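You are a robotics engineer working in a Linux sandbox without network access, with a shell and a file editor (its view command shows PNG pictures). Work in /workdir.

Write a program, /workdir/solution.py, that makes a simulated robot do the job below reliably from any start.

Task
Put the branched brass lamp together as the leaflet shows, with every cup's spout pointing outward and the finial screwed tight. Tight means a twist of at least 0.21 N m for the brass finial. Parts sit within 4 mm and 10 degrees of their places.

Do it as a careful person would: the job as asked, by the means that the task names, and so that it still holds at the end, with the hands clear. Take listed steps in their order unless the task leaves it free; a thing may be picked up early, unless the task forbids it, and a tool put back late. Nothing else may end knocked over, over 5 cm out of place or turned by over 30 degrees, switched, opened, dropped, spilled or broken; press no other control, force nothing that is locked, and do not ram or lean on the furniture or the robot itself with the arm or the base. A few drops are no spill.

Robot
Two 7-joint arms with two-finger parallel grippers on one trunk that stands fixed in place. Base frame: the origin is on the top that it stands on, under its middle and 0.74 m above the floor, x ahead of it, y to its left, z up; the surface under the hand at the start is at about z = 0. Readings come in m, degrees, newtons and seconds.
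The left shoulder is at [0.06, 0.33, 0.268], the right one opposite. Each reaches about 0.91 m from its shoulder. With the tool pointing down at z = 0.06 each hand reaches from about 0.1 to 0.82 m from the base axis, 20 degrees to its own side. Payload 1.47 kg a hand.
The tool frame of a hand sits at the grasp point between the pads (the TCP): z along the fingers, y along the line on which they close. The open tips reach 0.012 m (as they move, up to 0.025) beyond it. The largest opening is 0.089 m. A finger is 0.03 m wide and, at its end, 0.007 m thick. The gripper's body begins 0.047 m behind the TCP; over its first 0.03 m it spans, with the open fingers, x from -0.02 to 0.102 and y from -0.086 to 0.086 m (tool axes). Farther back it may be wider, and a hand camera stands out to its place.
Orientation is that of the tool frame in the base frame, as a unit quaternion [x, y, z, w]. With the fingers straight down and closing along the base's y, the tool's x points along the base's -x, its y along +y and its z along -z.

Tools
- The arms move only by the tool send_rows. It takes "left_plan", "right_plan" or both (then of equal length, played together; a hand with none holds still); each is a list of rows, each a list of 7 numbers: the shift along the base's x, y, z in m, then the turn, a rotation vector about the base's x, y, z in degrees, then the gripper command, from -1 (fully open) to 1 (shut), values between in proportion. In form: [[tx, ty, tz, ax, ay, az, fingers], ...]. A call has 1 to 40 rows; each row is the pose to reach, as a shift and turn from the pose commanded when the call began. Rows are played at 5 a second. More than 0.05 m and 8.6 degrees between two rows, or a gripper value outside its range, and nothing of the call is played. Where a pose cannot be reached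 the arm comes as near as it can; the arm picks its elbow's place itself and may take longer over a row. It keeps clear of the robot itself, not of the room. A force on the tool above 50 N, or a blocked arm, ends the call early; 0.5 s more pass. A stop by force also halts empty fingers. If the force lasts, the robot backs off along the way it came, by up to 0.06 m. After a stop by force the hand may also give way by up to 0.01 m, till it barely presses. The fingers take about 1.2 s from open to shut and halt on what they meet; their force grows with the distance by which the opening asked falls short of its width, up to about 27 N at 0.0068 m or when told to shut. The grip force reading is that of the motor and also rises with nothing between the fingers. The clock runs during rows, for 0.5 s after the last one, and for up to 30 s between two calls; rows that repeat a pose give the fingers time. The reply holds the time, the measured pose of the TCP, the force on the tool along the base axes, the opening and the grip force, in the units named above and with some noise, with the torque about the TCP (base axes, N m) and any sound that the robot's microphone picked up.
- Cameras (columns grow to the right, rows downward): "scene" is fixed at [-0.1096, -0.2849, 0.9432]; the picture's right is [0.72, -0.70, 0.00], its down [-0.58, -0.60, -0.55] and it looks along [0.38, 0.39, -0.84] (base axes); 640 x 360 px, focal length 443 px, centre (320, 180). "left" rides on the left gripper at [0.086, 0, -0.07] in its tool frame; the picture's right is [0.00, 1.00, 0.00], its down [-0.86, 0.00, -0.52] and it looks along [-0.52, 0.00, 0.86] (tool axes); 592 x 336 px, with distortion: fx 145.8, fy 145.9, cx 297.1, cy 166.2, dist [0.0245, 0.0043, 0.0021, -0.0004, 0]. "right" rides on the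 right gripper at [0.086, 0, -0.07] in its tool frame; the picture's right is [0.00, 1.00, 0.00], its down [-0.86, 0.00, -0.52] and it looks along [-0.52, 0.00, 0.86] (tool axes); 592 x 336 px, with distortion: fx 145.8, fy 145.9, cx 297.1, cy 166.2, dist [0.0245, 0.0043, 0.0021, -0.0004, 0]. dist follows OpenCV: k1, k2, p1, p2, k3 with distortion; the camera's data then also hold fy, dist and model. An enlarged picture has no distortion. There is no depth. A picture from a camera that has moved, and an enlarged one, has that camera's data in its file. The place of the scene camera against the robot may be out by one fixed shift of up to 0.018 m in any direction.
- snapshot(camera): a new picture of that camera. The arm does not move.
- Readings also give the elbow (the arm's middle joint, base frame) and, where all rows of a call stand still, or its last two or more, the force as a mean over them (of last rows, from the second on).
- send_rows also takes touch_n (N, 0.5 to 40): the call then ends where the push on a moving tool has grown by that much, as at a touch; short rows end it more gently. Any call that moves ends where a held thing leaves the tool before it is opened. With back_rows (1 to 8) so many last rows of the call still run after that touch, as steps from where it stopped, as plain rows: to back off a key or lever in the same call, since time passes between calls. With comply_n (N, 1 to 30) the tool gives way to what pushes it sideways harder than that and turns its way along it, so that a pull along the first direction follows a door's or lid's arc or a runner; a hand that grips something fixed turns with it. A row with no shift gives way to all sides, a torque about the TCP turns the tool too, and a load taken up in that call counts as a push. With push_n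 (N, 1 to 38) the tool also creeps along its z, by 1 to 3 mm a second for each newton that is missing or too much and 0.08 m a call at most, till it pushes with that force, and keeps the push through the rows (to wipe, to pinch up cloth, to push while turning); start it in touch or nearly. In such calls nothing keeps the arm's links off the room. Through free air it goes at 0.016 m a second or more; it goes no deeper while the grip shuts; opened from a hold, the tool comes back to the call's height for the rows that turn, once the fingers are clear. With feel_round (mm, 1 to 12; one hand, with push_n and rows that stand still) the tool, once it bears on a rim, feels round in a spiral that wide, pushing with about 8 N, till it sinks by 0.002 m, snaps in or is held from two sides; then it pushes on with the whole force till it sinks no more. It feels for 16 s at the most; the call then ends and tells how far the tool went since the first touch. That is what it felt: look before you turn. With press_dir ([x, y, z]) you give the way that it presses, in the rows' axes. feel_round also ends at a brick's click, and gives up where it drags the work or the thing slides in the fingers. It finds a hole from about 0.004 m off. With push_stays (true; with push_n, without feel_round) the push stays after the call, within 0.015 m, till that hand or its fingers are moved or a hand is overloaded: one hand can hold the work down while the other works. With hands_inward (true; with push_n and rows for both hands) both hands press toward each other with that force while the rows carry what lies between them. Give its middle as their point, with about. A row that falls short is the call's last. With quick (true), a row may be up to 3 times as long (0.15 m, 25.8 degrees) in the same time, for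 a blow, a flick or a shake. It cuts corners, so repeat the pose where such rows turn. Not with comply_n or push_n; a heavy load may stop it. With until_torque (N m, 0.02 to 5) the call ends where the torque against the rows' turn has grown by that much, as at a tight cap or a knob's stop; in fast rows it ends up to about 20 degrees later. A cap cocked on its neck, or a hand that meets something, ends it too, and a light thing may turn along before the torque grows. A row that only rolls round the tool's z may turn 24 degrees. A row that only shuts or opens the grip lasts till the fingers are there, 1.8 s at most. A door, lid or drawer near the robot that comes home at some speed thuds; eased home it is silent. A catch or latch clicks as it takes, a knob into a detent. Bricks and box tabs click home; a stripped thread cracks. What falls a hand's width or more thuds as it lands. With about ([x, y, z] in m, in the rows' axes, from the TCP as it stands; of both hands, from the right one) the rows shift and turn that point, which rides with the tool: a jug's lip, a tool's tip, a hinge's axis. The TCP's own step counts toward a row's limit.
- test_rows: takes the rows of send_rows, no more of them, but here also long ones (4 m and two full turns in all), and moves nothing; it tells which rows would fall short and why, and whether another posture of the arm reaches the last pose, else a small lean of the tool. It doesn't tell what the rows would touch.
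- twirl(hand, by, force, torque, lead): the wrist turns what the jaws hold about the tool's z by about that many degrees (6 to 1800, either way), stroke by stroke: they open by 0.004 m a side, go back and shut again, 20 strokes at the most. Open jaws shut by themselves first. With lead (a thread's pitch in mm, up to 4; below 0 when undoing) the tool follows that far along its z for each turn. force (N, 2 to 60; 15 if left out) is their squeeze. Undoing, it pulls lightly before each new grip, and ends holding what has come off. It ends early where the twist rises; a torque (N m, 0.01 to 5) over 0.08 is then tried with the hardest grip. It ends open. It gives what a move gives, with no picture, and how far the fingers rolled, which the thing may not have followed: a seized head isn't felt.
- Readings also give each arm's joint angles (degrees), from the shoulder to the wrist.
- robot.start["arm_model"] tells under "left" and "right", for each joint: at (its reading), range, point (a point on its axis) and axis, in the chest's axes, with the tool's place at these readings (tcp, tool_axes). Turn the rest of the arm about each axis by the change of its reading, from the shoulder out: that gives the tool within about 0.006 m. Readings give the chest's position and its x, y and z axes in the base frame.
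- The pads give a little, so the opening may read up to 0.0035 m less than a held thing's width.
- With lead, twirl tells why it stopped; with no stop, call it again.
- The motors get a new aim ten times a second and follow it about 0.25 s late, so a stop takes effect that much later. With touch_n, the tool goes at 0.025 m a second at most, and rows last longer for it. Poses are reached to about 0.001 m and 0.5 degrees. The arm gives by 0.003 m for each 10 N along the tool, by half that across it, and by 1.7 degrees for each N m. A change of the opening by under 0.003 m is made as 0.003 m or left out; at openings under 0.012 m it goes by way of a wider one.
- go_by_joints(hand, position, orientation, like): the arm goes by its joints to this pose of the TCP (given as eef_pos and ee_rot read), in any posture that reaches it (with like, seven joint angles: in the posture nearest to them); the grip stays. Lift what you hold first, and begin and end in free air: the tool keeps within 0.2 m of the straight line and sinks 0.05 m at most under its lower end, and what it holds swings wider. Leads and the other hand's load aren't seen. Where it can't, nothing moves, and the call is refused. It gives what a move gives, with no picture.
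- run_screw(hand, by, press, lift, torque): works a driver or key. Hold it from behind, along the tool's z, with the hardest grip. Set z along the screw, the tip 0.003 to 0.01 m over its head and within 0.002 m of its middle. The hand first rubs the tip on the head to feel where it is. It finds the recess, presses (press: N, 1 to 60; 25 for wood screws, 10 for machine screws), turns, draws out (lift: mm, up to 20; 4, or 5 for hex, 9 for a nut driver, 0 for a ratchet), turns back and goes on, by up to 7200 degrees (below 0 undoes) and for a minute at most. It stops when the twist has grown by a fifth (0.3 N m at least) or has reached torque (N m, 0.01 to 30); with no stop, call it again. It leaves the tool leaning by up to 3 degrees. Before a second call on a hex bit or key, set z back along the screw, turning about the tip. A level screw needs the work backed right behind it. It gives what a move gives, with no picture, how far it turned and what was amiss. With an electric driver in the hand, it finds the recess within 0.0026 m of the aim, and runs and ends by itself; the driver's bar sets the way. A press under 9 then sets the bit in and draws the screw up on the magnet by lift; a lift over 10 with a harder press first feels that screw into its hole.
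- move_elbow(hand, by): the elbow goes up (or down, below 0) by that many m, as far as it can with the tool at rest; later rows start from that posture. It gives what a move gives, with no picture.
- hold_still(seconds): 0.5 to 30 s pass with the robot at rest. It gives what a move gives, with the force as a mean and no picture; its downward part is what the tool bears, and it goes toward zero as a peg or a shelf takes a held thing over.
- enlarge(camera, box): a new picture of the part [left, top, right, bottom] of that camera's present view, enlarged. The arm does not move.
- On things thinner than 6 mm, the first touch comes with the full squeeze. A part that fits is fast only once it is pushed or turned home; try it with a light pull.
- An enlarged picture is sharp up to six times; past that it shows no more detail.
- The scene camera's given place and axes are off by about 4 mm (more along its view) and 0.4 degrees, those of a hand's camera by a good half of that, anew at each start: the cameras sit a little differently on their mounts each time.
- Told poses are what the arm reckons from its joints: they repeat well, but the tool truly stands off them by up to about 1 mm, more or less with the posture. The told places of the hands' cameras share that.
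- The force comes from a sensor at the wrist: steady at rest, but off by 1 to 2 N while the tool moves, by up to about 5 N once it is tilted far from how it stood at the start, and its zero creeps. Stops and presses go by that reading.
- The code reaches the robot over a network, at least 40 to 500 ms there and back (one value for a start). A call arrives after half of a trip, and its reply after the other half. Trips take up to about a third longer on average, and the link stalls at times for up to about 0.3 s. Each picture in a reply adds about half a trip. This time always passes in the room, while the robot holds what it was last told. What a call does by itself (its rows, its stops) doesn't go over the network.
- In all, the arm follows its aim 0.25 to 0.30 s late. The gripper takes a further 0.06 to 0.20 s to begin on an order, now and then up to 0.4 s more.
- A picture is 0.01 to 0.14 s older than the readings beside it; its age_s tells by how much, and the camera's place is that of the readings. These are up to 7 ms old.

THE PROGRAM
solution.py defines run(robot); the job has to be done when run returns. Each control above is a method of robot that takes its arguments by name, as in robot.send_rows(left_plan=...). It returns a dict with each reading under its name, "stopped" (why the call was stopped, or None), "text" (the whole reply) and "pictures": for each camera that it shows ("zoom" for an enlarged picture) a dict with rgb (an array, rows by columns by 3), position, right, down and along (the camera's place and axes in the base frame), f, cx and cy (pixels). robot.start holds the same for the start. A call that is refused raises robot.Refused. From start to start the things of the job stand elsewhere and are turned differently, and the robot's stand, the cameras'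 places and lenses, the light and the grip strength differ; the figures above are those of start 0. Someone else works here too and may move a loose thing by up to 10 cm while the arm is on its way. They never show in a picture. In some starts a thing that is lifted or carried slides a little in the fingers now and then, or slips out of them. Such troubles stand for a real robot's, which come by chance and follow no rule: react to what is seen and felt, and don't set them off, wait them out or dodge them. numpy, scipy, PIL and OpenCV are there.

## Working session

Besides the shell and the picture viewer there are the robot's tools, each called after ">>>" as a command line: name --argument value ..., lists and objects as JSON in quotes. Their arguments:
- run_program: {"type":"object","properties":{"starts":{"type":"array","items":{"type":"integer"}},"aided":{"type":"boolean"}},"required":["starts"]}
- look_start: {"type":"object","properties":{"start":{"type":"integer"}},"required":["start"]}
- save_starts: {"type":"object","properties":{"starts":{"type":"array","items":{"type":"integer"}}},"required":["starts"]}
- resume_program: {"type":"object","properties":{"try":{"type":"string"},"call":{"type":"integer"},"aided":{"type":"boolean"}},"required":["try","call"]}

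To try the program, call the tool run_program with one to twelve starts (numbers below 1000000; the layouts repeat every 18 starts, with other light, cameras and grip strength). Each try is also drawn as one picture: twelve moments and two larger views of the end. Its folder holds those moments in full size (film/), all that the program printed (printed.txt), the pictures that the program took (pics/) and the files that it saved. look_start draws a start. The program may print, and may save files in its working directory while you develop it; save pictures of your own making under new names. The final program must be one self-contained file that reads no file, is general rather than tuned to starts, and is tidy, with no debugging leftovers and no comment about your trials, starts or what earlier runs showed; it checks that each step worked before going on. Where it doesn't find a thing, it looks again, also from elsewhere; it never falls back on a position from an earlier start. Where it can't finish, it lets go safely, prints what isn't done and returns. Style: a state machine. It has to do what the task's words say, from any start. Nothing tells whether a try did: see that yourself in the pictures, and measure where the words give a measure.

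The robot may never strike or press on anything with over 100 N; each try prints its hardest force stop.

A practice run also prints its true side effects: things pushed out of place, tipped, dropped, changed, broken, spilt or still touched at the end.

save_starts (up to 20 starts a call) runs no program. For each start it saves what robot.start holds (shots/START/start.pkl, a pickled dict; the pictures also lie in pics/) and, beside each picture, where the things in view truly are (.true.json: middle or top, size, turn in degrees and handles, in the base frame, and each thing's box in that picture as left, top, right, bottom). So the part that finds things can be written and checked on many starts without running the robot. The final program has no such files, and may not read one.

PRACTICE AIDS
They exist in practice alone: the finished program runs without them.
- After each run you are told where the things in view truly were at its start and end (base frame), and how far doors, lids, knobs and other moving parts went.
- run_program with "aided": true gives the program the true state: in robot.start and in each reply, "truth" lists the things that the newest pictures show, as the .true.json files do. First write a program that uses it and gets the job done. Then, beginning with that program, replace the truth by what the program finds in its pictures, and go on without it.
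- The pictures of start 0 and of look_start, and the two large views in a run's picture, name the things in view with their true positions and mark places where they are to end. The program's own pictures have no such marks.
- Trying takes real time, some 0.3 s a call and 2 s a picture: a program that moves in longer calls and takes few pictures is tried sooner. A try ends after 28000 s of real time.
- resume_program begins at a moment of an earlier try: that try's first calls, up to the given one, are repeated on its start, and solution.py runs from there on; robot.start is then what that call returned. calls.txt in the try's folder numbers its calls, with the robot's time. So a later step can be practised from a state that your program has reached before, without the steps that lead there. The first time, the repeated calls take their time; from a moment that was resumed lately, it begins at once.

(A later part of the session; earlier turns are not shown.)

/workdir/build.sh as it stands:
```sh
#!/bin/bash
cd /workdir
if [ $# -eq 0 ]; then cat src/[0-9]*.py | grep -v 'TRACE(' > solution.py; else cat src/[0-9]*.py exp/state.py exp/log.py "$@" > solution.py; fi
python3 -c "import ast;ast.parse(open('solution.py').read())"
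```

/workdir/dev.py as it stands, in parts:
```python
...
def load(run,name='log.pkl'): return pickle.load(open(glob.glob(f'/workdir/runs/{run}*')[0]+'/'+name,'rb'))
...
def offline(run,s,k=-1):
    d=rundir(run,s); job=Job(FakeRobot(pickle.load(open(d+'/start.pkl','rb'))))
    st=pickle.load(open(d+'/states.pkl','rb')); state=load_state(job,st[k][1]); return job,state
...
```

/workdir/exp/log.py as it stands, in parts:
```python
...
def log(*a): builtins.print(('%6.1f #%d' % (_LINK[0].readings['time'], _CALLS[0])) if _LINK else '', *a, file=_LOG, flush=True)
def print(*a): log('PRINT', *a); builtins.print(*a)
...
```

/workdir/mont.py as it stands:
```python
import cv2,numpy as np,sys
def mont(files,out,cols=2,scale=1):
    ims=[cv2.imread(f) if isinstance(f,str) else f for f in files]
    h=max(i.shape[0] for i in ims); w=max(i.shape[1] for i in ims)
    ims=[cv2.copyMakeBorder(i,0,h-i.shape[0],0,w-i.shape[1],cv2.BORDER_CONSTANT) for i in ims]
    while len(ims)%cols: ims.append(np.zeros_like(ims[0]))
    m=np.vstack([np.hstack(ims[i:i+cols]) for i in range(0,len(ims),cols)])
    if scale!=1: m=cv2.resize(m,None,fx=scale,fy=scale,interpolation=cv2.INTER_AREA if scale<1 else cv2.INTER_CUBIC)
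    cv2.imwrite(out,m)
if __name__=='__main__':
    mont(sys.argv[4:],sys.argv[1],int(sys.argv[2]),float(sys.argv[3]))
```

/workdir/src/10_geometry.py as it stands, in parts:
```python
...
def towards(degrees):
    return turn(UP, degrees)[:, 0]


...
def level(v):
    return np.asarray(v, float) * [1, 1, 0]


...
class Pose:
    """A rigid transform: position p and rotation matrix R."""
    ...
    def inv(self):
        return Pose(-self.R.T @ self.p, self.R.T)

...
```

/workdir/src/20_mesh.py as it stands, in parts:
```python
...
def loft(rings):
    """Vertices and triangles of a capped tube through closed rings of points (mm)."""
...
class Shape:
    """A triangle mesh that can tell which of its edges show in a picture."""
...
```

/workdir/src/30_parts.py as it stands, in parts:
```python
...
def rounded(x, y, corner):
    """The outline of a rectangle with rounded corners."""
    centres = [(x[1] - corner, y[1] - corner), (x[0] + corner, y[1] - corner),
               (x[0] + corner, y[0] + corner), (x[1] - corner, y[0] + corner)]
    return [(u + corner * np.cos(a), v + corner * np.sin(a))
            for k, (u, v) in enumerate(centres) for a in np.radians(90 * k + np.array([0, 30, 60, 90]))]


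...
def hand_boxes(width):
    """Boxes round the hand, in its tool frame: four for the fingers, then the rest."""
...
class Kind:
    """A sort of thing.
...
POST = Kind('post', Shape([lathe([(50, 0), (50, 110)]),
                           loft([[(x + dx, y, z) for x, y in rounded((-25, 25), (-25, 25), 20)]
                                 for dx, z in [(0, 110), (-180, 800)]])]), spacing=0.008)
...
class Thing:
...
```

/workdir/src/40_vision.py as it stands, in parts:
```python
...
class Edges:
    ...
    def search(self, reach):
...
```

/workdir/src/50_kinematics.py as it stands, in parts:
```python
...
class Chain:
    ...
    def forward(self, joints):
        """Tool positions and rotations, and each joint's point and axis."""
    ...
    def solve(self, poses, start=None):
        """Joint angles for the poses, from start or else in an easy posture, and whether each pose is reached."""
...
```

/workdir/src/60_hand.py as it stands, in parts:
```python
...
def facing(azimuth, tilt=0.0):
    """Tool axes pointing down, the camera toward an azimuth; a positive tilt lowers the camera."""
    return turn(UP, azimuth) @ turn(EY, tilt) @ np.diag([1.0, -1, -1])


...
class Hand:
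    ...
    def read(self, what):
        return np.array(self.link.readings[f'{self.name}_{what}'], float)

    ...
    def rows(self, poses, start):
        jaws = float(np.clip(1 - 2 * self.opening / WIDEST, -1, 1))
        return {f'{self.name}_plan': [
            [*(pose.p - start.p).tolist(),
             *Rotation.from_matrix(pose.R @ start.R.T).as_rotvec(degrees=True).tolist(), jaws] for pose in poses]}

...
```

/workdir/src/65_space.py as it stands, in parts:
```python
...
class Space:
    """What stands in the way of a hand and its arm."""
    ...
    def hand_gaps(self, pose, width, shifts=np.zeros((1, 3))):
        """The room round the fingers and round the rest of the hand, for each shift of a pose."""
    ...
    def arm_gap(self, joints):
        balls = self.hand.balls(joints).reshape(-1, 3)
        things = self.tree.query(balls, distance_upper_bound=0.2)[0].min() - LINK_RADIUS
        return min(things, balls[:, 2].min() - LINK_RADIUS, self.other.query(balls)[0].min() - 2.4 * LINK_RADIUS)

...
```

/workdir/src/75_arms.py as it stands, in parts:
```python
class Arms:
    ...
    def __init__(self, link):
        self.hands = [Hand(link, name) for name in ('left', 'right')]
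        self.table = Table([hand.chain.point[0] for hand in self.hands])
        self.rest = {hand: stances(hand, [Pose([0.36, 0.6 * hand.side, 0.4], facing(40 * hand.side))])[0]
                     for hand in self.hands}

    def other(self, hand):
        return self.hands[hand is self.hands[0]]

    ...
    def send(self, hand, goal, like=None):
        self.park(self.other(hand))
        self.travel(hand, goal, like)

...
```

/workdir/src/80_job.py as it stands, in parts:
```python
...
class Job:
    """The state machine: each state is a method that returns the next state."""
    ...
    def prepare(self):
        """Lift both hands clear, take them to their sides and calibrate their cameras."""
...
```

View /workdir/m0.png

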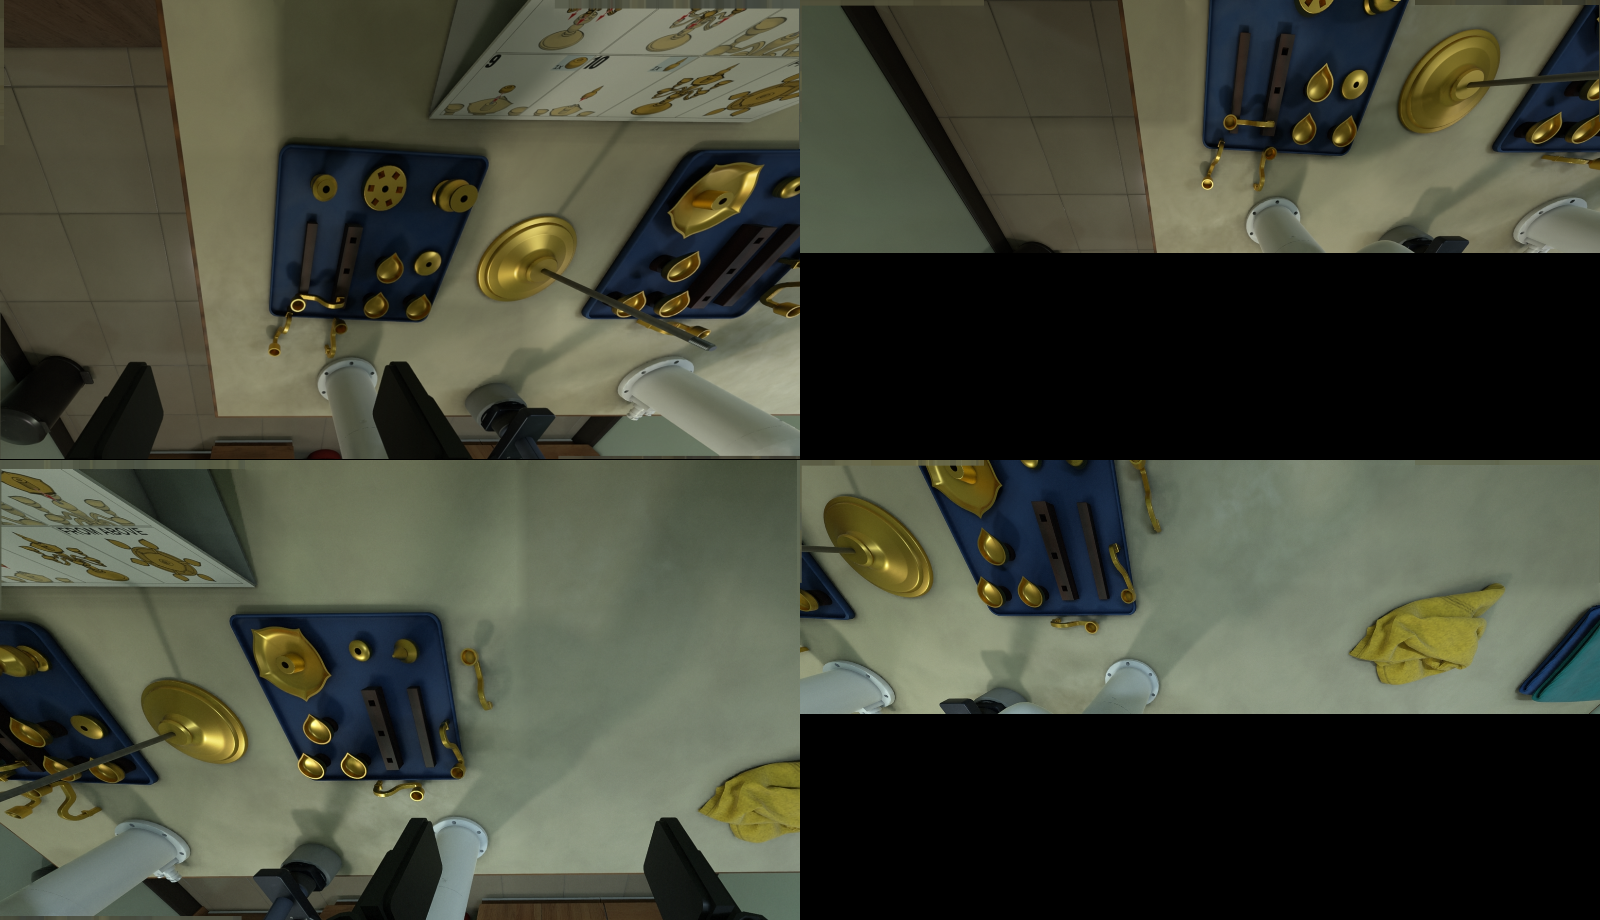

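```bash
cd /workdir && sed -i 's/Pose(\[0.36, 0.6 \* hand.side, 0.4\], facing(40 \* hand.side))/Pose([0.12, 0.86 * hand.side, 0.38], facing(85 * hand.side))/' src/75_arms.py && cat > exp/e8.py <<'E'
import re
def run(robot):
    job = Job(robot); job.prepare()
    arms = job.arms; L, R = arms.hands
    out = []
    for hand in (R, L):
        s = -hand.side
        for az, lean in [(0, 0), (60, 0), (120, 0), (-60, 0), (-140, 0), (0, 25), (60, -25), (60, 25), (0, -25)]:
            Rr = facing(az * s, lean)
            home = Pose([0.3, 0.0, 0.33], Rr)
            try: arms.send(hand, home)
            except Trouble as t: log('skip', az, lean, t); continue
            for z in (0.03, 0.12, 0.22, 0.32):
                for bearing in (-10, -50, -90):
                    if az not in (0, 60, 120) and z in (0.12,): continue
                    d = towards(bearing * s)
                    c = np.array([0.06, 0.33 * s, z])
                    poses = [Pose(c + r * d, Rr) for r in np.arange(0.3, 0.06, -0.01)]
                    r = hand.link('test_rows', **hand.rows(poses, hand.pose))
                    m = re.search(r'\(row (\d+): ([^;]*);', r['text'])
                    k = int(m.group(1)) - 1 if m else len(poses)
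                    out.append((hand.name, az, lean, z, bearing, k, m and m.group(2), [(p.p, p.R) for p in poses], hand.joints, arms.other(hand).joints))
                    log(hand.name, az, lean, z, bearing, 'r', round(0.3 - 0.01 * k, 2), m and m.group(2))
        pickle.dump(out, open('probe.pkl', 'wb'))
E
./build.sh exp/e8.py
```

```text
(no output)
```

>>> run_program --starts '[13]' --aided true

```text
start 13: the program ran to its end; ended at 151 s after 249 calls; force stops 0; side effects: none; picture: runs/015_start13/film.png
truly, at the start (base frame, m): brass lamp foot middle [0.257, 0.038, 0.118], turned -88.0 degrees; thick brass stem middle [0.385, 0.22, 0.029], turned -90.0 degrees; brass hub middle [0.388, 0.315, 0.014], turned -90.0 degrees; slim brass stem middle [0.388, 0.405, 0.034], turned -90.0 degrees; wide brass ring middle [0.28, 0.212, 0.011], turned -90.0 degrees; brass oil dish middle [0.372, -0.2, 0.016], turned -90.0 degrees; small brass bead middle [0.388, -0.305, 0.012], turned -90.0 degrees; lamp arm middle [0.208, -0.442, 0.019], turned -41.0 degrees; oil cup middle [0.21, -0.245, 0.02], turned 0.0 degrees; lamp arm middle [0.304, -0.102, 0.018], turned -165.0 degrees; oil cup middle [0.21, -0.172, 0.02], turned 0.0 degrees; lamp arm middle [0.282, -0.394, 0.027], turned -90.0 degrees; oil cup middle [0.277, -0.21, 0.02], turned 0.0 degrees; lamp arm middle [0.34, 0.156, 0.018], turned -165.0 degrees; oil cup middle [0.21, 0.285, 0.02], turned 0.0 degrees; lamp arm middle [0.253, 0.394, 0.025], turned -107.0 degrees
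truly, at the end (base frame, m): brass lamp foot middle [0.257, 0.038, 0.118], turned -88.0 degrees; thick brass stem middle [0.385, 0.22, 0.029], turned -90.0 degrees; brass hub middle [0.388, 0.315, 0.014], turned -90.0 degrees; slim brass stem middle [0.388, 0.405, 0.034], turned -90.0 degrees; wide brass ring middle [0.28, 0.212, 0.011], turned -90.0 degrees; brass oil dish middle [0.372, -0.2, 0.016], turned -90.0 degrees; small brass bead middle [0.388, -0.305, 0.012], turned -90.0 degrees; lamp arm middle [0.208, -0.442, 0.019], turned -41.0 degrees; oil cup middle [0.21, -0.245, 0.02], turned 0.0 degrees; lamp arm middle [0.304, -0.102, 0.018], turned -165.0 degrees; oil cup middle [0.21, -0.172, 0.02], turned 0.0 degrees; lamp arm middle [0.282, -0.394, 0.027], turned -90.0 degrees; oil cup middle [0.277, -0.21, 0.02], turned 0.0 degrees; lamp arm middle [0.34, 0.156, 0.018], turned -165.0 degrees; oil cup middle [0.21, 0.285, 0.02], turned 0.0 degrees; lamp arm middle [0.253, 0.394, 0.025], turned -107.0 degrees
```

```bash
cd /workdir && grep skip runs/015_start13/log.txt; cat > t20.py <<'E'
exec(open('dev.py').read())
job,state=offline('013',13,1)
out=pickle.load(open('runs/015_start13/probe.pkl','rb'))
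H={h.name:h for h in job.arms.hands}
from collections import Counter
print(Counter(o[6] for o in out))
for name,az,lean,z,bearing,k,why,poses,q,qo in out:
    if not why or 'other' not in why or k==0: continue
    h=H[name]; o=job.arms.other(h)
    P=Pose(*poses[k-1])
    j,ok=h.chain.solve([P])
    pts=o.chain.forward(qo)[2][0]
    base=np.linspace(level(pts[0]),pts[0],30); upper=np.linspace(pts[0],pts[2],30)
    balls=h.balls(j)[0]
    # hand boxes -> distance to axis
    bx=hand_boxes(0.089)
    def bd(p):
        l=P.inv()(p); d=np.linalg.norm(np.maximum(np.abs(l[:,None]-bx.mean(2))-np.diff(bx)[...,0]/2,0),axis=2); i=np.unravel_index(d.argmin(),d.shape); return round(d.min()*1e3), round(p[i[0]][2]*1e3), int(i[1])
    def ld(p):
        d=np.linalg.norm(p[:,None]-balls,axis=2); i=np.unravel_index(d.argmin(),d.shape); return round(d.min()*1e3), round(p[i[0]][2]*1e3), int(i[1])
    print(name,az,lean,z,bearing,'r',round(.3-.01*(k-1),2),'hand-base',bd(base),'hand-upper',bd(upper),'balls',ld(np.vstack([base,upper])),ok[0])
E
python3 t20.py | awk 'NR==1 || NR%2==0' | cut -c1-150
```

```text
Counter({'the arm would meet the other arm': 140, "the arm would meet the robot's body": 39, 'the arm is stretched': 25})
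right 0 0 0.03 -10 r 0.18 hand-base (121, 111, 11) hand-upper (149, 268, 10) balls (180, 176, 7) True
right 0 0 0.12 -10 r 0.19 hand-base (131, 203, 11) hand-upper (134, 268, 11) balls (190, 268, 7) True
right 0 0 0.12 -90 r 0.16 hand-base (73, 166, 9) hand-upper (97, 268, 10) balls (160, 268, 7) True
right 0 0 0.22 -50 r 0.19 hand-base (117, 268, 10) hand-upper (116, 288, 10) balls (203, 337, 7) True
right 0 0 0.32 -50 r 0.17 hand-base (129, 268, 0) hand-upper (106, 347, 9) balls (199, 436, 7) True
right 60 0 0.03 -10 r 0.18 hand-base (93, 74, 9) hand-upper (127, 268, 10) balls (180, 176, 7) True
right 60 0 0.12 -50 r 0.15 hand-base (63, 166, 9) hand-upper (78, 268, 10) balls (150, 268, 7) True
right 60 0 0.22 -10 r 0.22 hand-base (132, 259, 9) hand-upper (132, 298, 6) balls (221, 367, 7) True
right 60 0 0.22 -90 r 0.16 hand-base (74, 268, 12) hand-upper (74, 268, 12) balls (178, 327, 7) True
right 60 0 0.32 -90 r 0.15 hand-base (124, 268, 0) hand-upper (82, 367, 12) balls (190, 426, 7) True
right 120 0 0.12 -10 r 0.18 hand-base (103, 203, 10) hand-upper (103, 268, 10) balls (180, 268, 7) True
right 120 0 0.22 -10 r 0.19 hand-base (117, 268, 10) hand-upper (114, 298, 10) balls (191, 367, 7) True
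right 120 0 0.22 -90 r 0.16 hand-base (74, 268, 12) hand-upper (74, 268, 12) balls (178, 327, 7) True
right 120 0 0.32 -90 r 0.12 hand-base (98, 268, 1) hand-upper (64, 376, 12) balls (161, 436, 7) True
right -60 0 0.03 -50 r 0.14 hand-base (81, 111, 11) hand-upper (115, 268, 10) balls (140, 176, 7) True
right -60 0 0.22 -50 r 0.15 hand-base (96, 268, 11) hand-upper (95, 288, 11) balls (163, 347, 7) True
right -60 0 0.32 -50 r 0.15 hand-base (140, 268, 1) hand-upper (112, 376, 11) balls (180, 436, 7) True
right -140 0 0.03 -10 r 0.18 hand-base (103, 111, 10) hand-upper (123, 268, 10) balls (180, 176, 7) True
right -140 0 0.22 -50 r 0.18 hand-base (93, 259, 8) hand-upper (93, 268, 6) balls (193, 337, 7) True
right -140 0 0.32 -50 r 0.17 hand-base (122, 268, 3) hand-upper (95, 347, 8) balls (199, 436, 7) True
right 0 25 0.12 -50 r 0.12 hand-base (71, 111, 0) hand-upper (92, 268, 10) balls (168, 259, 7) True
right 0 25 0.22 -50 r 0.17 hand-base (116, 259, 9) hand-upper (116, 268, 9) balls (224, 327, 7) True
right 0 25 0.32 -50 r 0.16 hand-base (120, 268, 0) hand-upper (112, 357, 9) balls (226, 426, 7) True
right 60 -25 0.12 -10 r 0.19 hand-base (93, 185, 6) hand-upper (116, 268, 10) balls (179, 259, 7) True
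right 60 -25 0.12 -90 r 0.12 hand-base (56, 222, 12) hand-upper (66, 268, 12) balls (178, 259, 7) True
right 60 -25 0.22 -50 r 0.14 hand-base (64, 259, 9) hand-upper (64, 268, 9) balls (186, 317, 7) True
right 60 -25 0.32 -10 r 0.22 hand-base (149, 268, 9) hand-upper (128, 357, 6) balls (222, 436, 7) True
right 60 -25 0.32 -90 r 0.09 hand-base (76, 268, 0) hand-upper (57, 416, 12) balls (185, 416, 7) True
right 60 25 0.12 -50 r 0.2 hand-base (103, 185, 6) hand-upper (125, 268, 10) balls (188, 259, 7) True
right 60 25 0.22 -50 r 0.18 hand-base (84, 268, 6) hand-upper (84, 268, 6) balls (176, 337, 7) True
right 60 25 0.32 -50 r 0.18 hand-base (117, 268, 9) hand-upper (97, 367, 6) balls (186, 436, 7) True
right 0 -25 0.03 -10 r 0.28 hand-base (163, 166, 10) hand-upper (193, 268, 10) balls (213, 250, 6) True
right 0 -25 0.12 -50 r 0.16 hand-base (60, 240, 10) hand-upper (60, 268, 10) balls (129, 259, 7) True
right 0 -25 0.22 -50 r 0.2 hand-base (103, 268, 6) hand-upper (103, 268, 6) balls (180, 317, 7) True
right 0 -25 0.32 -50 r 0.19 hand-base (131, 268, 9) hand-upper (106, 367, 6) balls (190, 416, 7) True
left 0 0 0.03 -10 r 0.18 hand-base (121, 111, 11) hand-upper (149, 268, 10) balls (180, 176, 7) True
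left 0 0 0.12 -10 r 0.19 hand-base (131, 203, 11) hand-upper (134, 268, 11) balls (190, 268, 7) True
left 0 0 0.12 -90 r 0.16 hand-base (73, 166, 8) hand-upper (97, 268, 10) balls (160, 268, 7) True
left 0 0 0.22 -50 r 0.19 hand-base (117, 268, 10) hand-upper (116, 288, 10) balls (203, 337, 7) True
left 0 0 0.32 -50 r 0.17 hand-base (129, 268, 1) hand-upper (107, 347, 8) balls (200, 435, 7) True
left 60 0 0.03 -10 r 0.18 hand-base (93, 74, 8) hand-upper (127, 268, 10) balls (180, 176, 7) True
left 60 0 0.12 -50 r 0.15 hand-base (63, 166, 8) hand-upper (78, 268, 10) balls (150, 268, 7) True
left 60 0 0.22 -10 r 0.22 hand-base (132, 259, 8) hand-upper (132, 298, 6) balls (222, 367, 7) True
left 60 0 0.22 -90 r 0.16 hand-base (74, 268, 12) hand-upper (74, 268, 12) balls (179, 327, 7) True
left 60 0 0.32 -90 r 0.15 hand-base (124, 268, 1) hand-upper (83, 367, 12) balls (191, 426, 7) True
left 120 0 0.12 -10 r 0.19 hand-base (113, 203, 10) hand-upper (113, 268, 10) balls (190, 268, 7) True
left 120 0 0.22 -10 r 0.19 hand-base (117, 268, 10) hand-upper (114, 298, 10) balls (192, 367, 7) True
left 120 0 0.22 -90 r 0.16 hand-base (74, 268, 12) hand-upper (74, 268, 12) balls (179, 327, 7) True
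left 120 0 0.32 -90 r 0.11 hand-base (90, 268, 0) hand-upper (58, 376, 12) balls (152, 435, 7) True
left -60 0 0.03 -50 r 0.14 hand-base (81, 111, 11) hand-upper (115, 268, 10) balls (140, 176, 7) True
left -60 0 0.22 -50 r 0.15 hand-base (96, 268, 11) hand-upper (95, 288, 11) balls (164, 347, 7) True
left -60 0 0.32 -50 r 0.15 hand-base (140, 268, 0) hand-upper (112, 376, 11) balls (181, 435, 7) True
left -140 0 0.03 -10 r 0.18 hand-base (103, 111, 10) hand-upper (123, 268, 10) balls (180, 176, 7) True
left -140 0 0.22 -50 r 0.18 hand-base (93, 259, 9) hand-upper (93, 268, 6) balls (194, 337, 7) True
left -140 0 0.32 -50 r 0.17 hand-base (122, 268, 2) hand-upper (96, 347, 9) balls (200, 435, 7) True
left 0 25 0.03 -10 r 0.1 hand-base (80, 129, 11) hand-upper (143, 268, 11) balls (163, 166, 7) True
left 0 25 0.12 -90 r 0.15 hand-base (63, 166, 8) hand-upper (89, 268, 10) balls (163, 259, 7) True
left 0 25 0.22 -90 r 0.16 hand-base (74, 268, 8) hand-upper (74, 268, 8) balls (186, 317, 7) True
left 0 25 0.32 -90 r 0.14 hand-base (94, 268, 3) hand-upper (72, 337, 8) balls (187, 416, 7) True
left 60 -25 0.12 -50 r 0.15 hand-base (73, 166, 8) hand-upper (101, 268, 10) balls (182, 259, 7) True
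left 60 -25 0.22 -50 r 0.14 hand-base (64, 259, 8) hand-upper (64, 268, 8) balls (186, 317, 7) True
left 60 -25 0.32 -10 r 0.22 hand-base (149, 268, 8) hand-upper (128, 357, 6) balls (223, 435, 7) True
left 60 -25 0.32 -90 r 0.09 hand-base (76, 268, 1) hand-upper (58, 416, 12) balls (186, 416, 7) True
left 60 25 0.12 -50 r 0.2 hand-base (103, 185, 6) hand-upper (125, 268, 10) balls (188, 259, 7) True
left 60 25 0.22 -50 r 0.18 hand-base (84, 268, 6) hand-upper (84, 268, 6) balls (176, 337, 7) True
left 60 25 0.32 -50 r 0.18 hand-base (117, 268, 8) hand-upper (97, 367, 6) balls (187, 435, 7) True
left 0 -25 0.03 -10 r 0.29 hand-base (173, 166, 10) hand-upper (201, 268, 10) balls (221, 250, 6) True
left 0 -25 0.12 -50 r 0.16 hand-base (60, 240, 10) hand-upper (60, 268, 10) balls (129, 259, 7) True
left 0 -25 0.22 -50 r 0.2 hand-base (103, 268, 6) hand-upper (103, 268, 6) balls (180, 317, 7) True
left 0 -25 0.32 -50 r 0.19 hand-base (131, 268, 8) hand-upper (107, 367, 6) balls (191, 416, 7) True
```

```bash
cd /workdir && cat > t20.py <<'E'
exec(open('dev.py').read())
job,state=offline('013',13,1)
out=pickle.load(open('runs/015_start13/probe.pkl','rb'))
H={h.name:h for h in job.arms.hands}
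job.table.things=job.table.things[:3]
def trial(SH,POSTK,verbose=False):
    res=[]
    sp={}
    for n,h in H.items():
        o=job.arms.other(h)
        things=[Thing(POSTK,Pose())]+job.table.things[1:]+[Thing(SH,Pose(level(o.chain.point[0])))]
        balls=o.balls(job.arms.rest[o].joints)[0]
        sp[n]=Space(h,things,np.vstack([np.linspace(o.chain.point[0],balls[0],5),balls]))
    for name,az,lean,z,bearing,k,why,poses,q,qo in out:
        if name=='left': continue
        h=H[name]; P=[Pose(*p) for p in poses]
        j,ok=h.chain.solve(P); m=len(P); cause=''
        for i,p in enumerate(P):
            g=next(sp[name].hand_gaps(p,0.089)); a=sp[name].arm_gap(j[i])
            if not ok[i] or j[i,3]<30: m=i; cause='reach'; break
            if g[1]<0.003 or g[0]<0.001: m=i; cause='hand'; break
            if a<0.005: m=i; cause='arm'; break
        res.append((k-m,why))
        if verbose and (m>k or (verbose>1 and k-m>4)): print(name,az,lean,z,bearing,why,'robot',k,'mine',m,cause,np.round(j[min(k,len(P)-1)]))
    for w in set(r[1] for r in res): print(w,np.unique([r[0] for r in res if r[1]==w],return_counts=True))
SH=Kind('s',Shape([loft([[(x,y,z) for x,y in rounded((-130,130),(-75,75),45)] for z in (170,430)])]),spacing=0.008)
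trial(SH,POST,2)
E
python3 t20.py
```

```text
right 0 0 0.03 -50 the arm would meet the other arm robot 17 mine 12 hand [ 81.  34.   0. 105.  -0.  41.  82.]
right 0 0 0.12 -50 the arm would meet the other arm robot 16 mine 10 hand [ 81.  24.   0. 104.  -0.  52.  81.]
right 0 0 0.12 -90 the arm would meet the other arm robot 15 mine 0 hand [ 90.  15.   0. 117.  -0.  48.  90.]
right 0 0 0.32 -90 the arm would meet the other arm robot 19 mine 14 hand [90. 14.  0. 84. -0. 82. 90.]
right 60 0 0.03 -50 the arm would meet the robot's body robot 16 mine 11 hand [ 81.  33.   0. 107.  -0.  41.  21.]
right 60 0 0.12 -50 the arm would meet the other arm robot 16 mine 11 hand [ 81.  24.   0. 104.  -0.  52.  21.]
right 60 0 0.12 -90 the arm would meet the other arm robot 16 mine 0 hand [ 90.  17.   0. 114.  -0.  49.  30.]
right 60 0 0.32 -50 the arm would meet the other arm robot 17 mine 11 hand [82. 18.  0. 79.  0. 83. 22.]
right 120 0 0.12 -50 the arm would meet the other arm robot 14 mine 8 hand [ 79.  21.  -0. 107.   0.  51. -41.]
right 120 0 0.22 -90 the arm would meet the other arm robot 15 mine 0 hand [ 90.   8.  -0. 109.   0.  63. -30.]
right 120 0 0.32 -90 the arm would meet the other arm robot 19 mine 12 hand [ 90.  14.  -0.  84.   0.  82. -30.]
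right -60 0 0.03 -50 the arm would meet the other arm robot 17 mine 12 arm [ 81.  34.   0. 105.  -0.  41. 142.]
right -60 0 0.22 -90 the arm would meet the other arm robot 19 mine 0 hand [ 90.  16.   0.  98.  -0.  66. 150.]
right -140 0 0.22 -90 the arm would meet the other arm robot 18 mine 1 hand [  90.   14.   -0.  101.    0.   65. -130.]
right -140 0 0.32 -90 the arm would meet the other arm robot 20 mine 15 hand [  90.   17.   -0.   81.    0.   83. -130.]
right 0 25 0.12 -50 the arm would meet the other arm robot 19 mine 12 hand [71. 32.  4. 92. 24. 65. 63.]
right 60 -25 0.12 -10 the arm would meet the other arm robot 12 mine 7 hand [ 79.  29.  -4. 106. -12.  22.  26.]
right 60 -25 0.12 -90 the arm would meet the other arm robot 19 mine 0 hand [ 97.  13.  -6. 127. -33.  22.  61.]
right 60 -25 0.22 -90 the arm would meet the other arm robot 21 mine 0 hand [ 95.   7.  -2. 118. -23.  36.  49.]
right 60 -25 0.32 -90 the arm would meet the other arm robot 22 mine 16 hand [ 95.   4.  -1. 105. -18.  52.  43.]
right 60 25 0.12 -90 the arm would meet the other arm robot 12 mine 0 hand [84. 27.  1. 98. 10. 78. 21.]
right 0 -25 0.03 -10 the arm would meet the other arm robot 3 mine 4 arm [ 79.  49.  -8.  83. -26.  44.  92.]
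right 0 -25 0.12 -50 the arm would meet the other arm robot 15 mine 9 hand [ 92.  23.  -4. 108. -30.  53. 107.]
right 0 -25 0.32 -10 the arm would meet the other arm robot 9 mine 4 arm [ 83.  35.  -5.  58. -22.  83.  81.]
right 0 -25 0.32 -90 the arm would meet the other arm robot 19 mine 0 arm [102.  16.  -2.  84. -24.  85. 103.]
the arm is stretched (array([0]), array([13]))
the arm would meet the robot's body (array([0, 1, 3, 4, 5]), array([12,  1,  4,  1,  1]))
the arm would meet the other arm (array([-1,  0,  1,  2,  3,  4,  5,  6,  7, 12, 15, 16, 17, 19, 21]), array([ 1,  1,  5, 10, 13, 17,  7,  5,  2,  1,  2,  1,  1,  3,  1]))
```

```bash
cd /workdir && cut -c1-200 runs/007_start5/log.txt | head -50; python3 - <<'E'
import pickle
L=pickle.load(open('/workdir/runs/007_start5/log.pkl','rb'))
for l in L:
    r=l['r']; t=[x for x in (r.get('truth') or l.get('truth') or []) if 'foot' in x['name']]
    print(l['tag'],r['time'],l['hand'],r[l['hand']+'_eef_pos'],t and t[0]['centre'])
E
```

```text
jgo [ 56. -42. -23. 150.  62.  43.  84.] 0.0 -> [ 53. -41. -21. 150.  64.  45.  83.] dt 5.8 err [0.1    0.181  0.1847] fk [0.2209 0.2975 0.2018]
jgo [ 10. -19.   0. 124.   0.  75. -80.] 0.0 -> [ 11. -19.  -1. 124.  -0.  75. -80.] dt 2.1 err [0.3 0.  0. ] fk [-0.1053  0.1896  0.5124]
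[]
thick t 19.4 [0.4341, 0.2649, 0.0438] F [0.5, 0.1, 0.6] M [-0.02, 0.12, 0.03] w 0.04 27.7 None
lifted t 23.4 [0.4338, 0.2653, 0.2998] F [0.4, -0.1, -3.8] M [0.01, 0.06, 0.0] w 0.04 28.2 None
jgo [ 38. -26.  -0. 120.   0.  86. 128.] 0.0 -> [ 37. -26.   0. 120.   0.  86. 128.] dt 5.1 err [ 0.2  0.3 -0.4] fk [0.028  0.0379 0.1568]
shown t 30.7 [0.3303, 0.0502, 0.3936] F [0.2, -0.2, -3.9] M [0.03, 0.02, 0.0] w 0.04 28.3 None
jgo [ 10. -19.   0. 124.   0.  75. -80.] 0.0 -> [ 11. -19.  -1. 124.  -0.  75. -80.] dt 4.8 err [0.4 0.  0. ] fk [-0.4969  0.1095  0.0479]
stopped: stopped in row 1 (left hand): the force on the tool changed by as much as was asked; the commanded pose now lies on the row's line, as far along as the tool got
jgo [ -5. -20.   0. 125.   0.  75. -95.] 0.0 -> [ -5. -20.   0. 125.   0.  75. -95.] dt 1.2 err [ 0.   0.4 -0.5] fk [0.221  0.0033 0.485 ]
[]
hub t 53.2 [0.4339, 0.36, 0.0314] F [0.4, -0.2, -0.6] M [-0.04, -0.05, 0.0] w 0.058 27.6 None
lifted t 57.3 [0.434, 0.3599, 0.2998] F [0.3, -0.3, -3.7] M [0.04, 0.04, 0.0] w 0.058 27.3 None
jgo [ 38. -26.  -0. 120.   0.  86. 128.] 0.0 -> [ 37. -26.   0. 120.   0.  86. 128.] dt 5.3 err [-0.2  0.1 -0.3] fk [-0.1323  0.2244 -0.0753]
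shown t 64.8 [0.3294, 0.0502, 0.3954] F [0.4, -0.1, -3.7] M [0.03, 0.06, 0.0] w 0.058 27.1 None
jgo [ -5. -20.   0. 125.   0.  75. -95.] 0.0 -> [ -4. -20.  -0. 126.   0.  75. -94.] dt 5.2 err [ 0.   0.1 -0.1] fk [-0.0054  0.0527  0.2081]
jgo [ -18.  -17.    0.  123.    0.   75. -108.] 0.0 -> [ -16.  -17.   -2.  123.   -0.   74. -108.] dt 1.1 err [ 0.1  0.1 -0.2] fk [-0.0004  0.472  -0.0189]
[]
slim t 86.8 [0.4305, 0.4504, 0.0649] F [0.3, 0.0, 0.2] M [0.02, 0.06, 0.01] w 0.0304 27.7 None
lifted t 90.6 [0.4315, 0.4491, 0.2998] F [0.3, -0.1, -1.9] M [0.01, 0.05, 0.0] w 0.0304 28.5 None
jgo [ 38. -26.  -0. 120.   0.  86. 128.] 0.0 -> [ 37. -26.   1. 120.   0.  86. 127.] dt 5.5 err [ 0.3 -0.3 -0.2] fk [-0.1652 -0.2961  0.091 ]
shown t 98.3 [0.3301, 0.0505, 0.4138] F [0.2, 0.0, -2.0] M [0.0, 0.02, -0.01] w 0.0304 27.7 None
jgo [ -18.  -17.    0.  123.    0.   75. -108.] 0.0 -> [ -16.  -17.   -2.  123.   -0.   75. -107.] dt 5.4 err [-0.2 -0.5  0.1] fk [-0.1199 -0.0385 -0.0607]
jgo [ 16. -39.  -0. 139.   0.  80. -74.] 0.0 -> [ 16. -40.   0. 139.   0.  80. -74.] dt 1.5 err [-0.3  0.  -0.1] fk [0.2538 0.1087 0.0663]
[]
ring t 121.4 [0.3302, 0.2533, 0.0294] F [0.0, -0.1, 0.3] M [0.02, 0.0, 0.0] w 0.04 27.4 None
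lifted t 125.6 [0.3296, 0.2532, 0.2998] F [-0.1, -0.1, -1.7] M [0.02, -0.01, -0.01] w 0.04 27.2 None
jgo [ 38. -26.  -0. 120.   0.  86. 128.] 0.0 -> [ 37. -26.   1. 120.   0.  86. 127.] dt 4.9 err [ 0.1 -0.4  0.3] fk [-0.0345 -0.1342  0.2007]
shown t 132.9 [0.3304, 0.0507, 0.3946] F [0.3, -0.1, -1.3] M [0.02, 0.05, -0.01] w 0.04 27.3 None
jgo [ 16. -39.  -0. 139.   0.  80. -74.] 0.0 -> [ 16. -40.   0. 139.   0.  80. -74.] dt 4.7 err [-0.1  0.4  0. ] fk [0.2289 0.4496 0.5849]
stopped: stopped in row 1 (left hand): the force on the tool changed by as much as was asked; the commanded pose now lies on the row's line, as far along as the tool got
jgo [  2. -58.  -0. 148.  -0.  90.   2.] 0.0 -> [  2. -58.   0. 148.   0.  90.   2.] dt 2.4 err [-0.2  0.3 -0.2] fk [ 0.1335 -0.081   0.5362]
[]
cup t 157.6 [0.2575, 0.3238, 0.047] F [0.4, -0.2, -0.3] M [0.04, 0.06, 0.01] w 0.0416 27.4 None
lifted t 161.7 [0.2565, 0.3238, 0.3005] F [-0.1, -0.1, -0.7] M [0.03, -0.02, 0.0] w 0.0416 26.8 None
jgo [ 38. -26.  -0. 120.   0.  86. 128.] 0.0 -> [ 37. -26.   0. 120.   0.  86. 128.] dt 2.7 err [0.4 0.3 0.1] fk [-0.4659 -0.1857  0.263 ]
shown t 166.8 [0.3295, 0.0503, 0.4128] F [0.1, 0.3, -0.5] M [-0.04, 0.01, 0.0] w 0.0416 26.8 None
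jgo [  2. -58.  -0. 148.  -0.  90.   2.] 0.0 -> [  2. -58.   0. 148.   0.  90.   2.] dt 3.3 err [-0.3  0.1  0.1] fk [ 0.1186 -0.0218  0.3979]
jgo [ 56. -42. -23. 150.  62.  43.  84.] 0.0 -> [ 53. -41. -21. 150.  64.  45.  83.] dt 2.5 err [ 0.3     0.119  -0.6153] fk [-0.1403  0.1551 -0.1865]
jgo [ 26. -14.   0. 120.   0.  74. -64.] 0.0 -> [ 26. -15.   0. 120.   0.  74. -64.] dt 3.6 err [0.  0.4 0.2] fk [-0.1229 -0.7058 -0.0993]
[]
dish t 196.7 [0.4226, -0.1503, 0.0416] F [-0.3, -0.3, 0.1] M [0.04, -0.03, 0.0] w 0.0236 28.2 None
lifted t 200.9 [0.4218, -0.15, 0.2998] F [0.0, -0.2, -2.2] M [0.02, -0.01, 0.0] w 0.0236 27.9 None
jgo [ 38. -26.  -0. 120.  -0.  86. 128.] 0.0 -> [ 38. -26.   0. 120.   0.  86. 128.] dt 4.7 err [ 0.3 -0.2 -0.4] fk [-0.1406 -0.0468  0.2095]
shown t 207.8 [0.3306, -0.0504, 0.4052] F [0.0, -0.2, -2.5] M [0.02, -0.01, -0.01] w 0.0236 28.0 None
jgo [ 26. -14.   0. 120.   0.  74. -64.] 0.0 -> [ 27. -14.  -1. 120.  -0.  74. -63.] dt 4.6 err [0.4 0.  0.1] fk [ 0.0273  0.3467 -0.247 ]
stopped: stopped in row 1 (right hand): the force on the tool changed by as much as was asked; the commanded pose now lies on the row's line, as far along as the tool got
jgo [ 11. -18.   0. 124.   0.  75. -79.] 0.0 -> [ 12. -18.  -0. 124.  -0.  75. -79.] dt 1.9 err [-0.2  0.7  0. ] fk [-0.1751  0.2016 -0.2948]
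[]
bead t 231.3 [0.438, -0.2549, 0.0317] F [-0.1, -0.3, 0.2] M [0.04, -0.03, 0.01] w 0.0276 27.6 None
thick before 13.5 left [0.4336, 0.2652, 0.1201] [0.308, 0.04, 0.118]
thick own 23.4 left [0.4338, 0.2653, 0.2998] [0.308, 0.04, 0.118]
thick side 29.5 right [0.3302, -0.0227, 0.3738] [0.308, 0.04, 0.118]
thick below 30.7 right [0.3302, -0.0227, 0.3738] [0.308, 0.04, 0.118]
hub before 47.0 left [0.4342, 0.3598, 0.1208] [0.308, 0.04, 0.118]
hub own 57.3 left [0.434, 0.3599, 0.2998] [0.308, 0.04, 0.118]
hub side 63.6 right [0.3302, -0.0227, 0.3738] [0.308, 0.04, 0.118]
hub below 64.8 right [0.3302, -0.0227, 0.3738] [0.308, 0.04, 0.118]
slim before 81.1 left [0.431, 0.4495, 0.1201] [0.308, 0.04, 0.118]
slim own 90.6 left [0.4315, 0.4491, 0.2998] [0.308, 0.04, 0.118]
slim side 97.2 right [0.3302, -0.0227, 0.3738] [0.308, 0.04, 0.118]
slim below 98.3 right [0.3302, -0.0227, 0.3738] [0.308, 0.04, 0.118]
ring before 115.1 left [0.3298, 0.2532, 0.1199] [0.308, 0.04, 0.118]
ring own 125.6 left [0.3296, 0.2532, 0.2998] [0.308, 0.04, 0.118]
ring side 131.5 right [0.3302, -0.0227, 0.3738] [0.308, 0.04, 0.118]
ring below 132.9 right [0.3302, -0.0227, 0.3738] [0.308, 0.04, 0.118]
cup before 150.7 left [0.2569, 0.3235, 0.12] [0.308, 0.04, 0.118]
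cup own 161.7 left [0.2565, 0.3238, 0.3005] [0.308, 0.04, 0.118]
cup side 165.7 right [0.3302, -0.0228, 0.3738] [0.308, 0.04, 0.118]
cup below 166.8 right [0.3302, -0.0227, 0.3738] [0.308, 0.04, 0.118]
dish before 190.7 right [0.4215, -0.1508, 0.1197] [0.308, 0.04, 0.118]
dish own 200.9 right [0.4218, -0.15, 0.2998] [0.308, 0.04, 0.118]
dish side 206.6 left [0.3303, 0.0231, 0.373] [0.308, 0.04, 0.118]
dish below 207.8 left [0.3303, 0.0231, 0.373] [0.308, 0.04, 0.118]
bead before 225.9 right [0.4381, -0.256, 0.1208] [0.308, 0.04, 0.118]
bead own 235.4 right [0.4376, -0.2549, 0.3001] [0.308, 0.04, 0.118]
bead side 242.2 left [0.3302, 0.0231, 0.373] [0.308, 0.04, 0.118]
bead below 244.2 left [0.3302, 0.0231, 0.373] [0.308, 0.04, 0.118]
finial before 260.1 right [0.4378, -0.3247, 0.1196] [0.308, 0.04, 0.118]
finial own 269.3 right [0.4371, -0.3245, 0.2999] [0.308, 0.04, 0.118]
finial side 276.4 left [0.3302, 0.0231, 0.373] [0.308, 0.04, 0.118]
finial below 278.3 left [0.3303, 0.0231, 0.373] [0.308, 0.04, 0.118]
cup before 297.2 right [0.2595, -0.1221, 0.12] [0.308, 0.04, 0.118]
cup own 307.5 right [0.2599, -0.1222, 0.2996] [0.308, 0.04, 0.118]
cup side 311.1 left [0.3303, 0.0231, 0.373] [0.308, 0.04, 0.118]
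cup below 312.3 left [0.3303, 0.0231, 0.373] [0.308, 0.04, 0.118]
rod 332.7 right [0.2048, 0.0024, 0.2606] [0.329, 0.087, 0.118]
```

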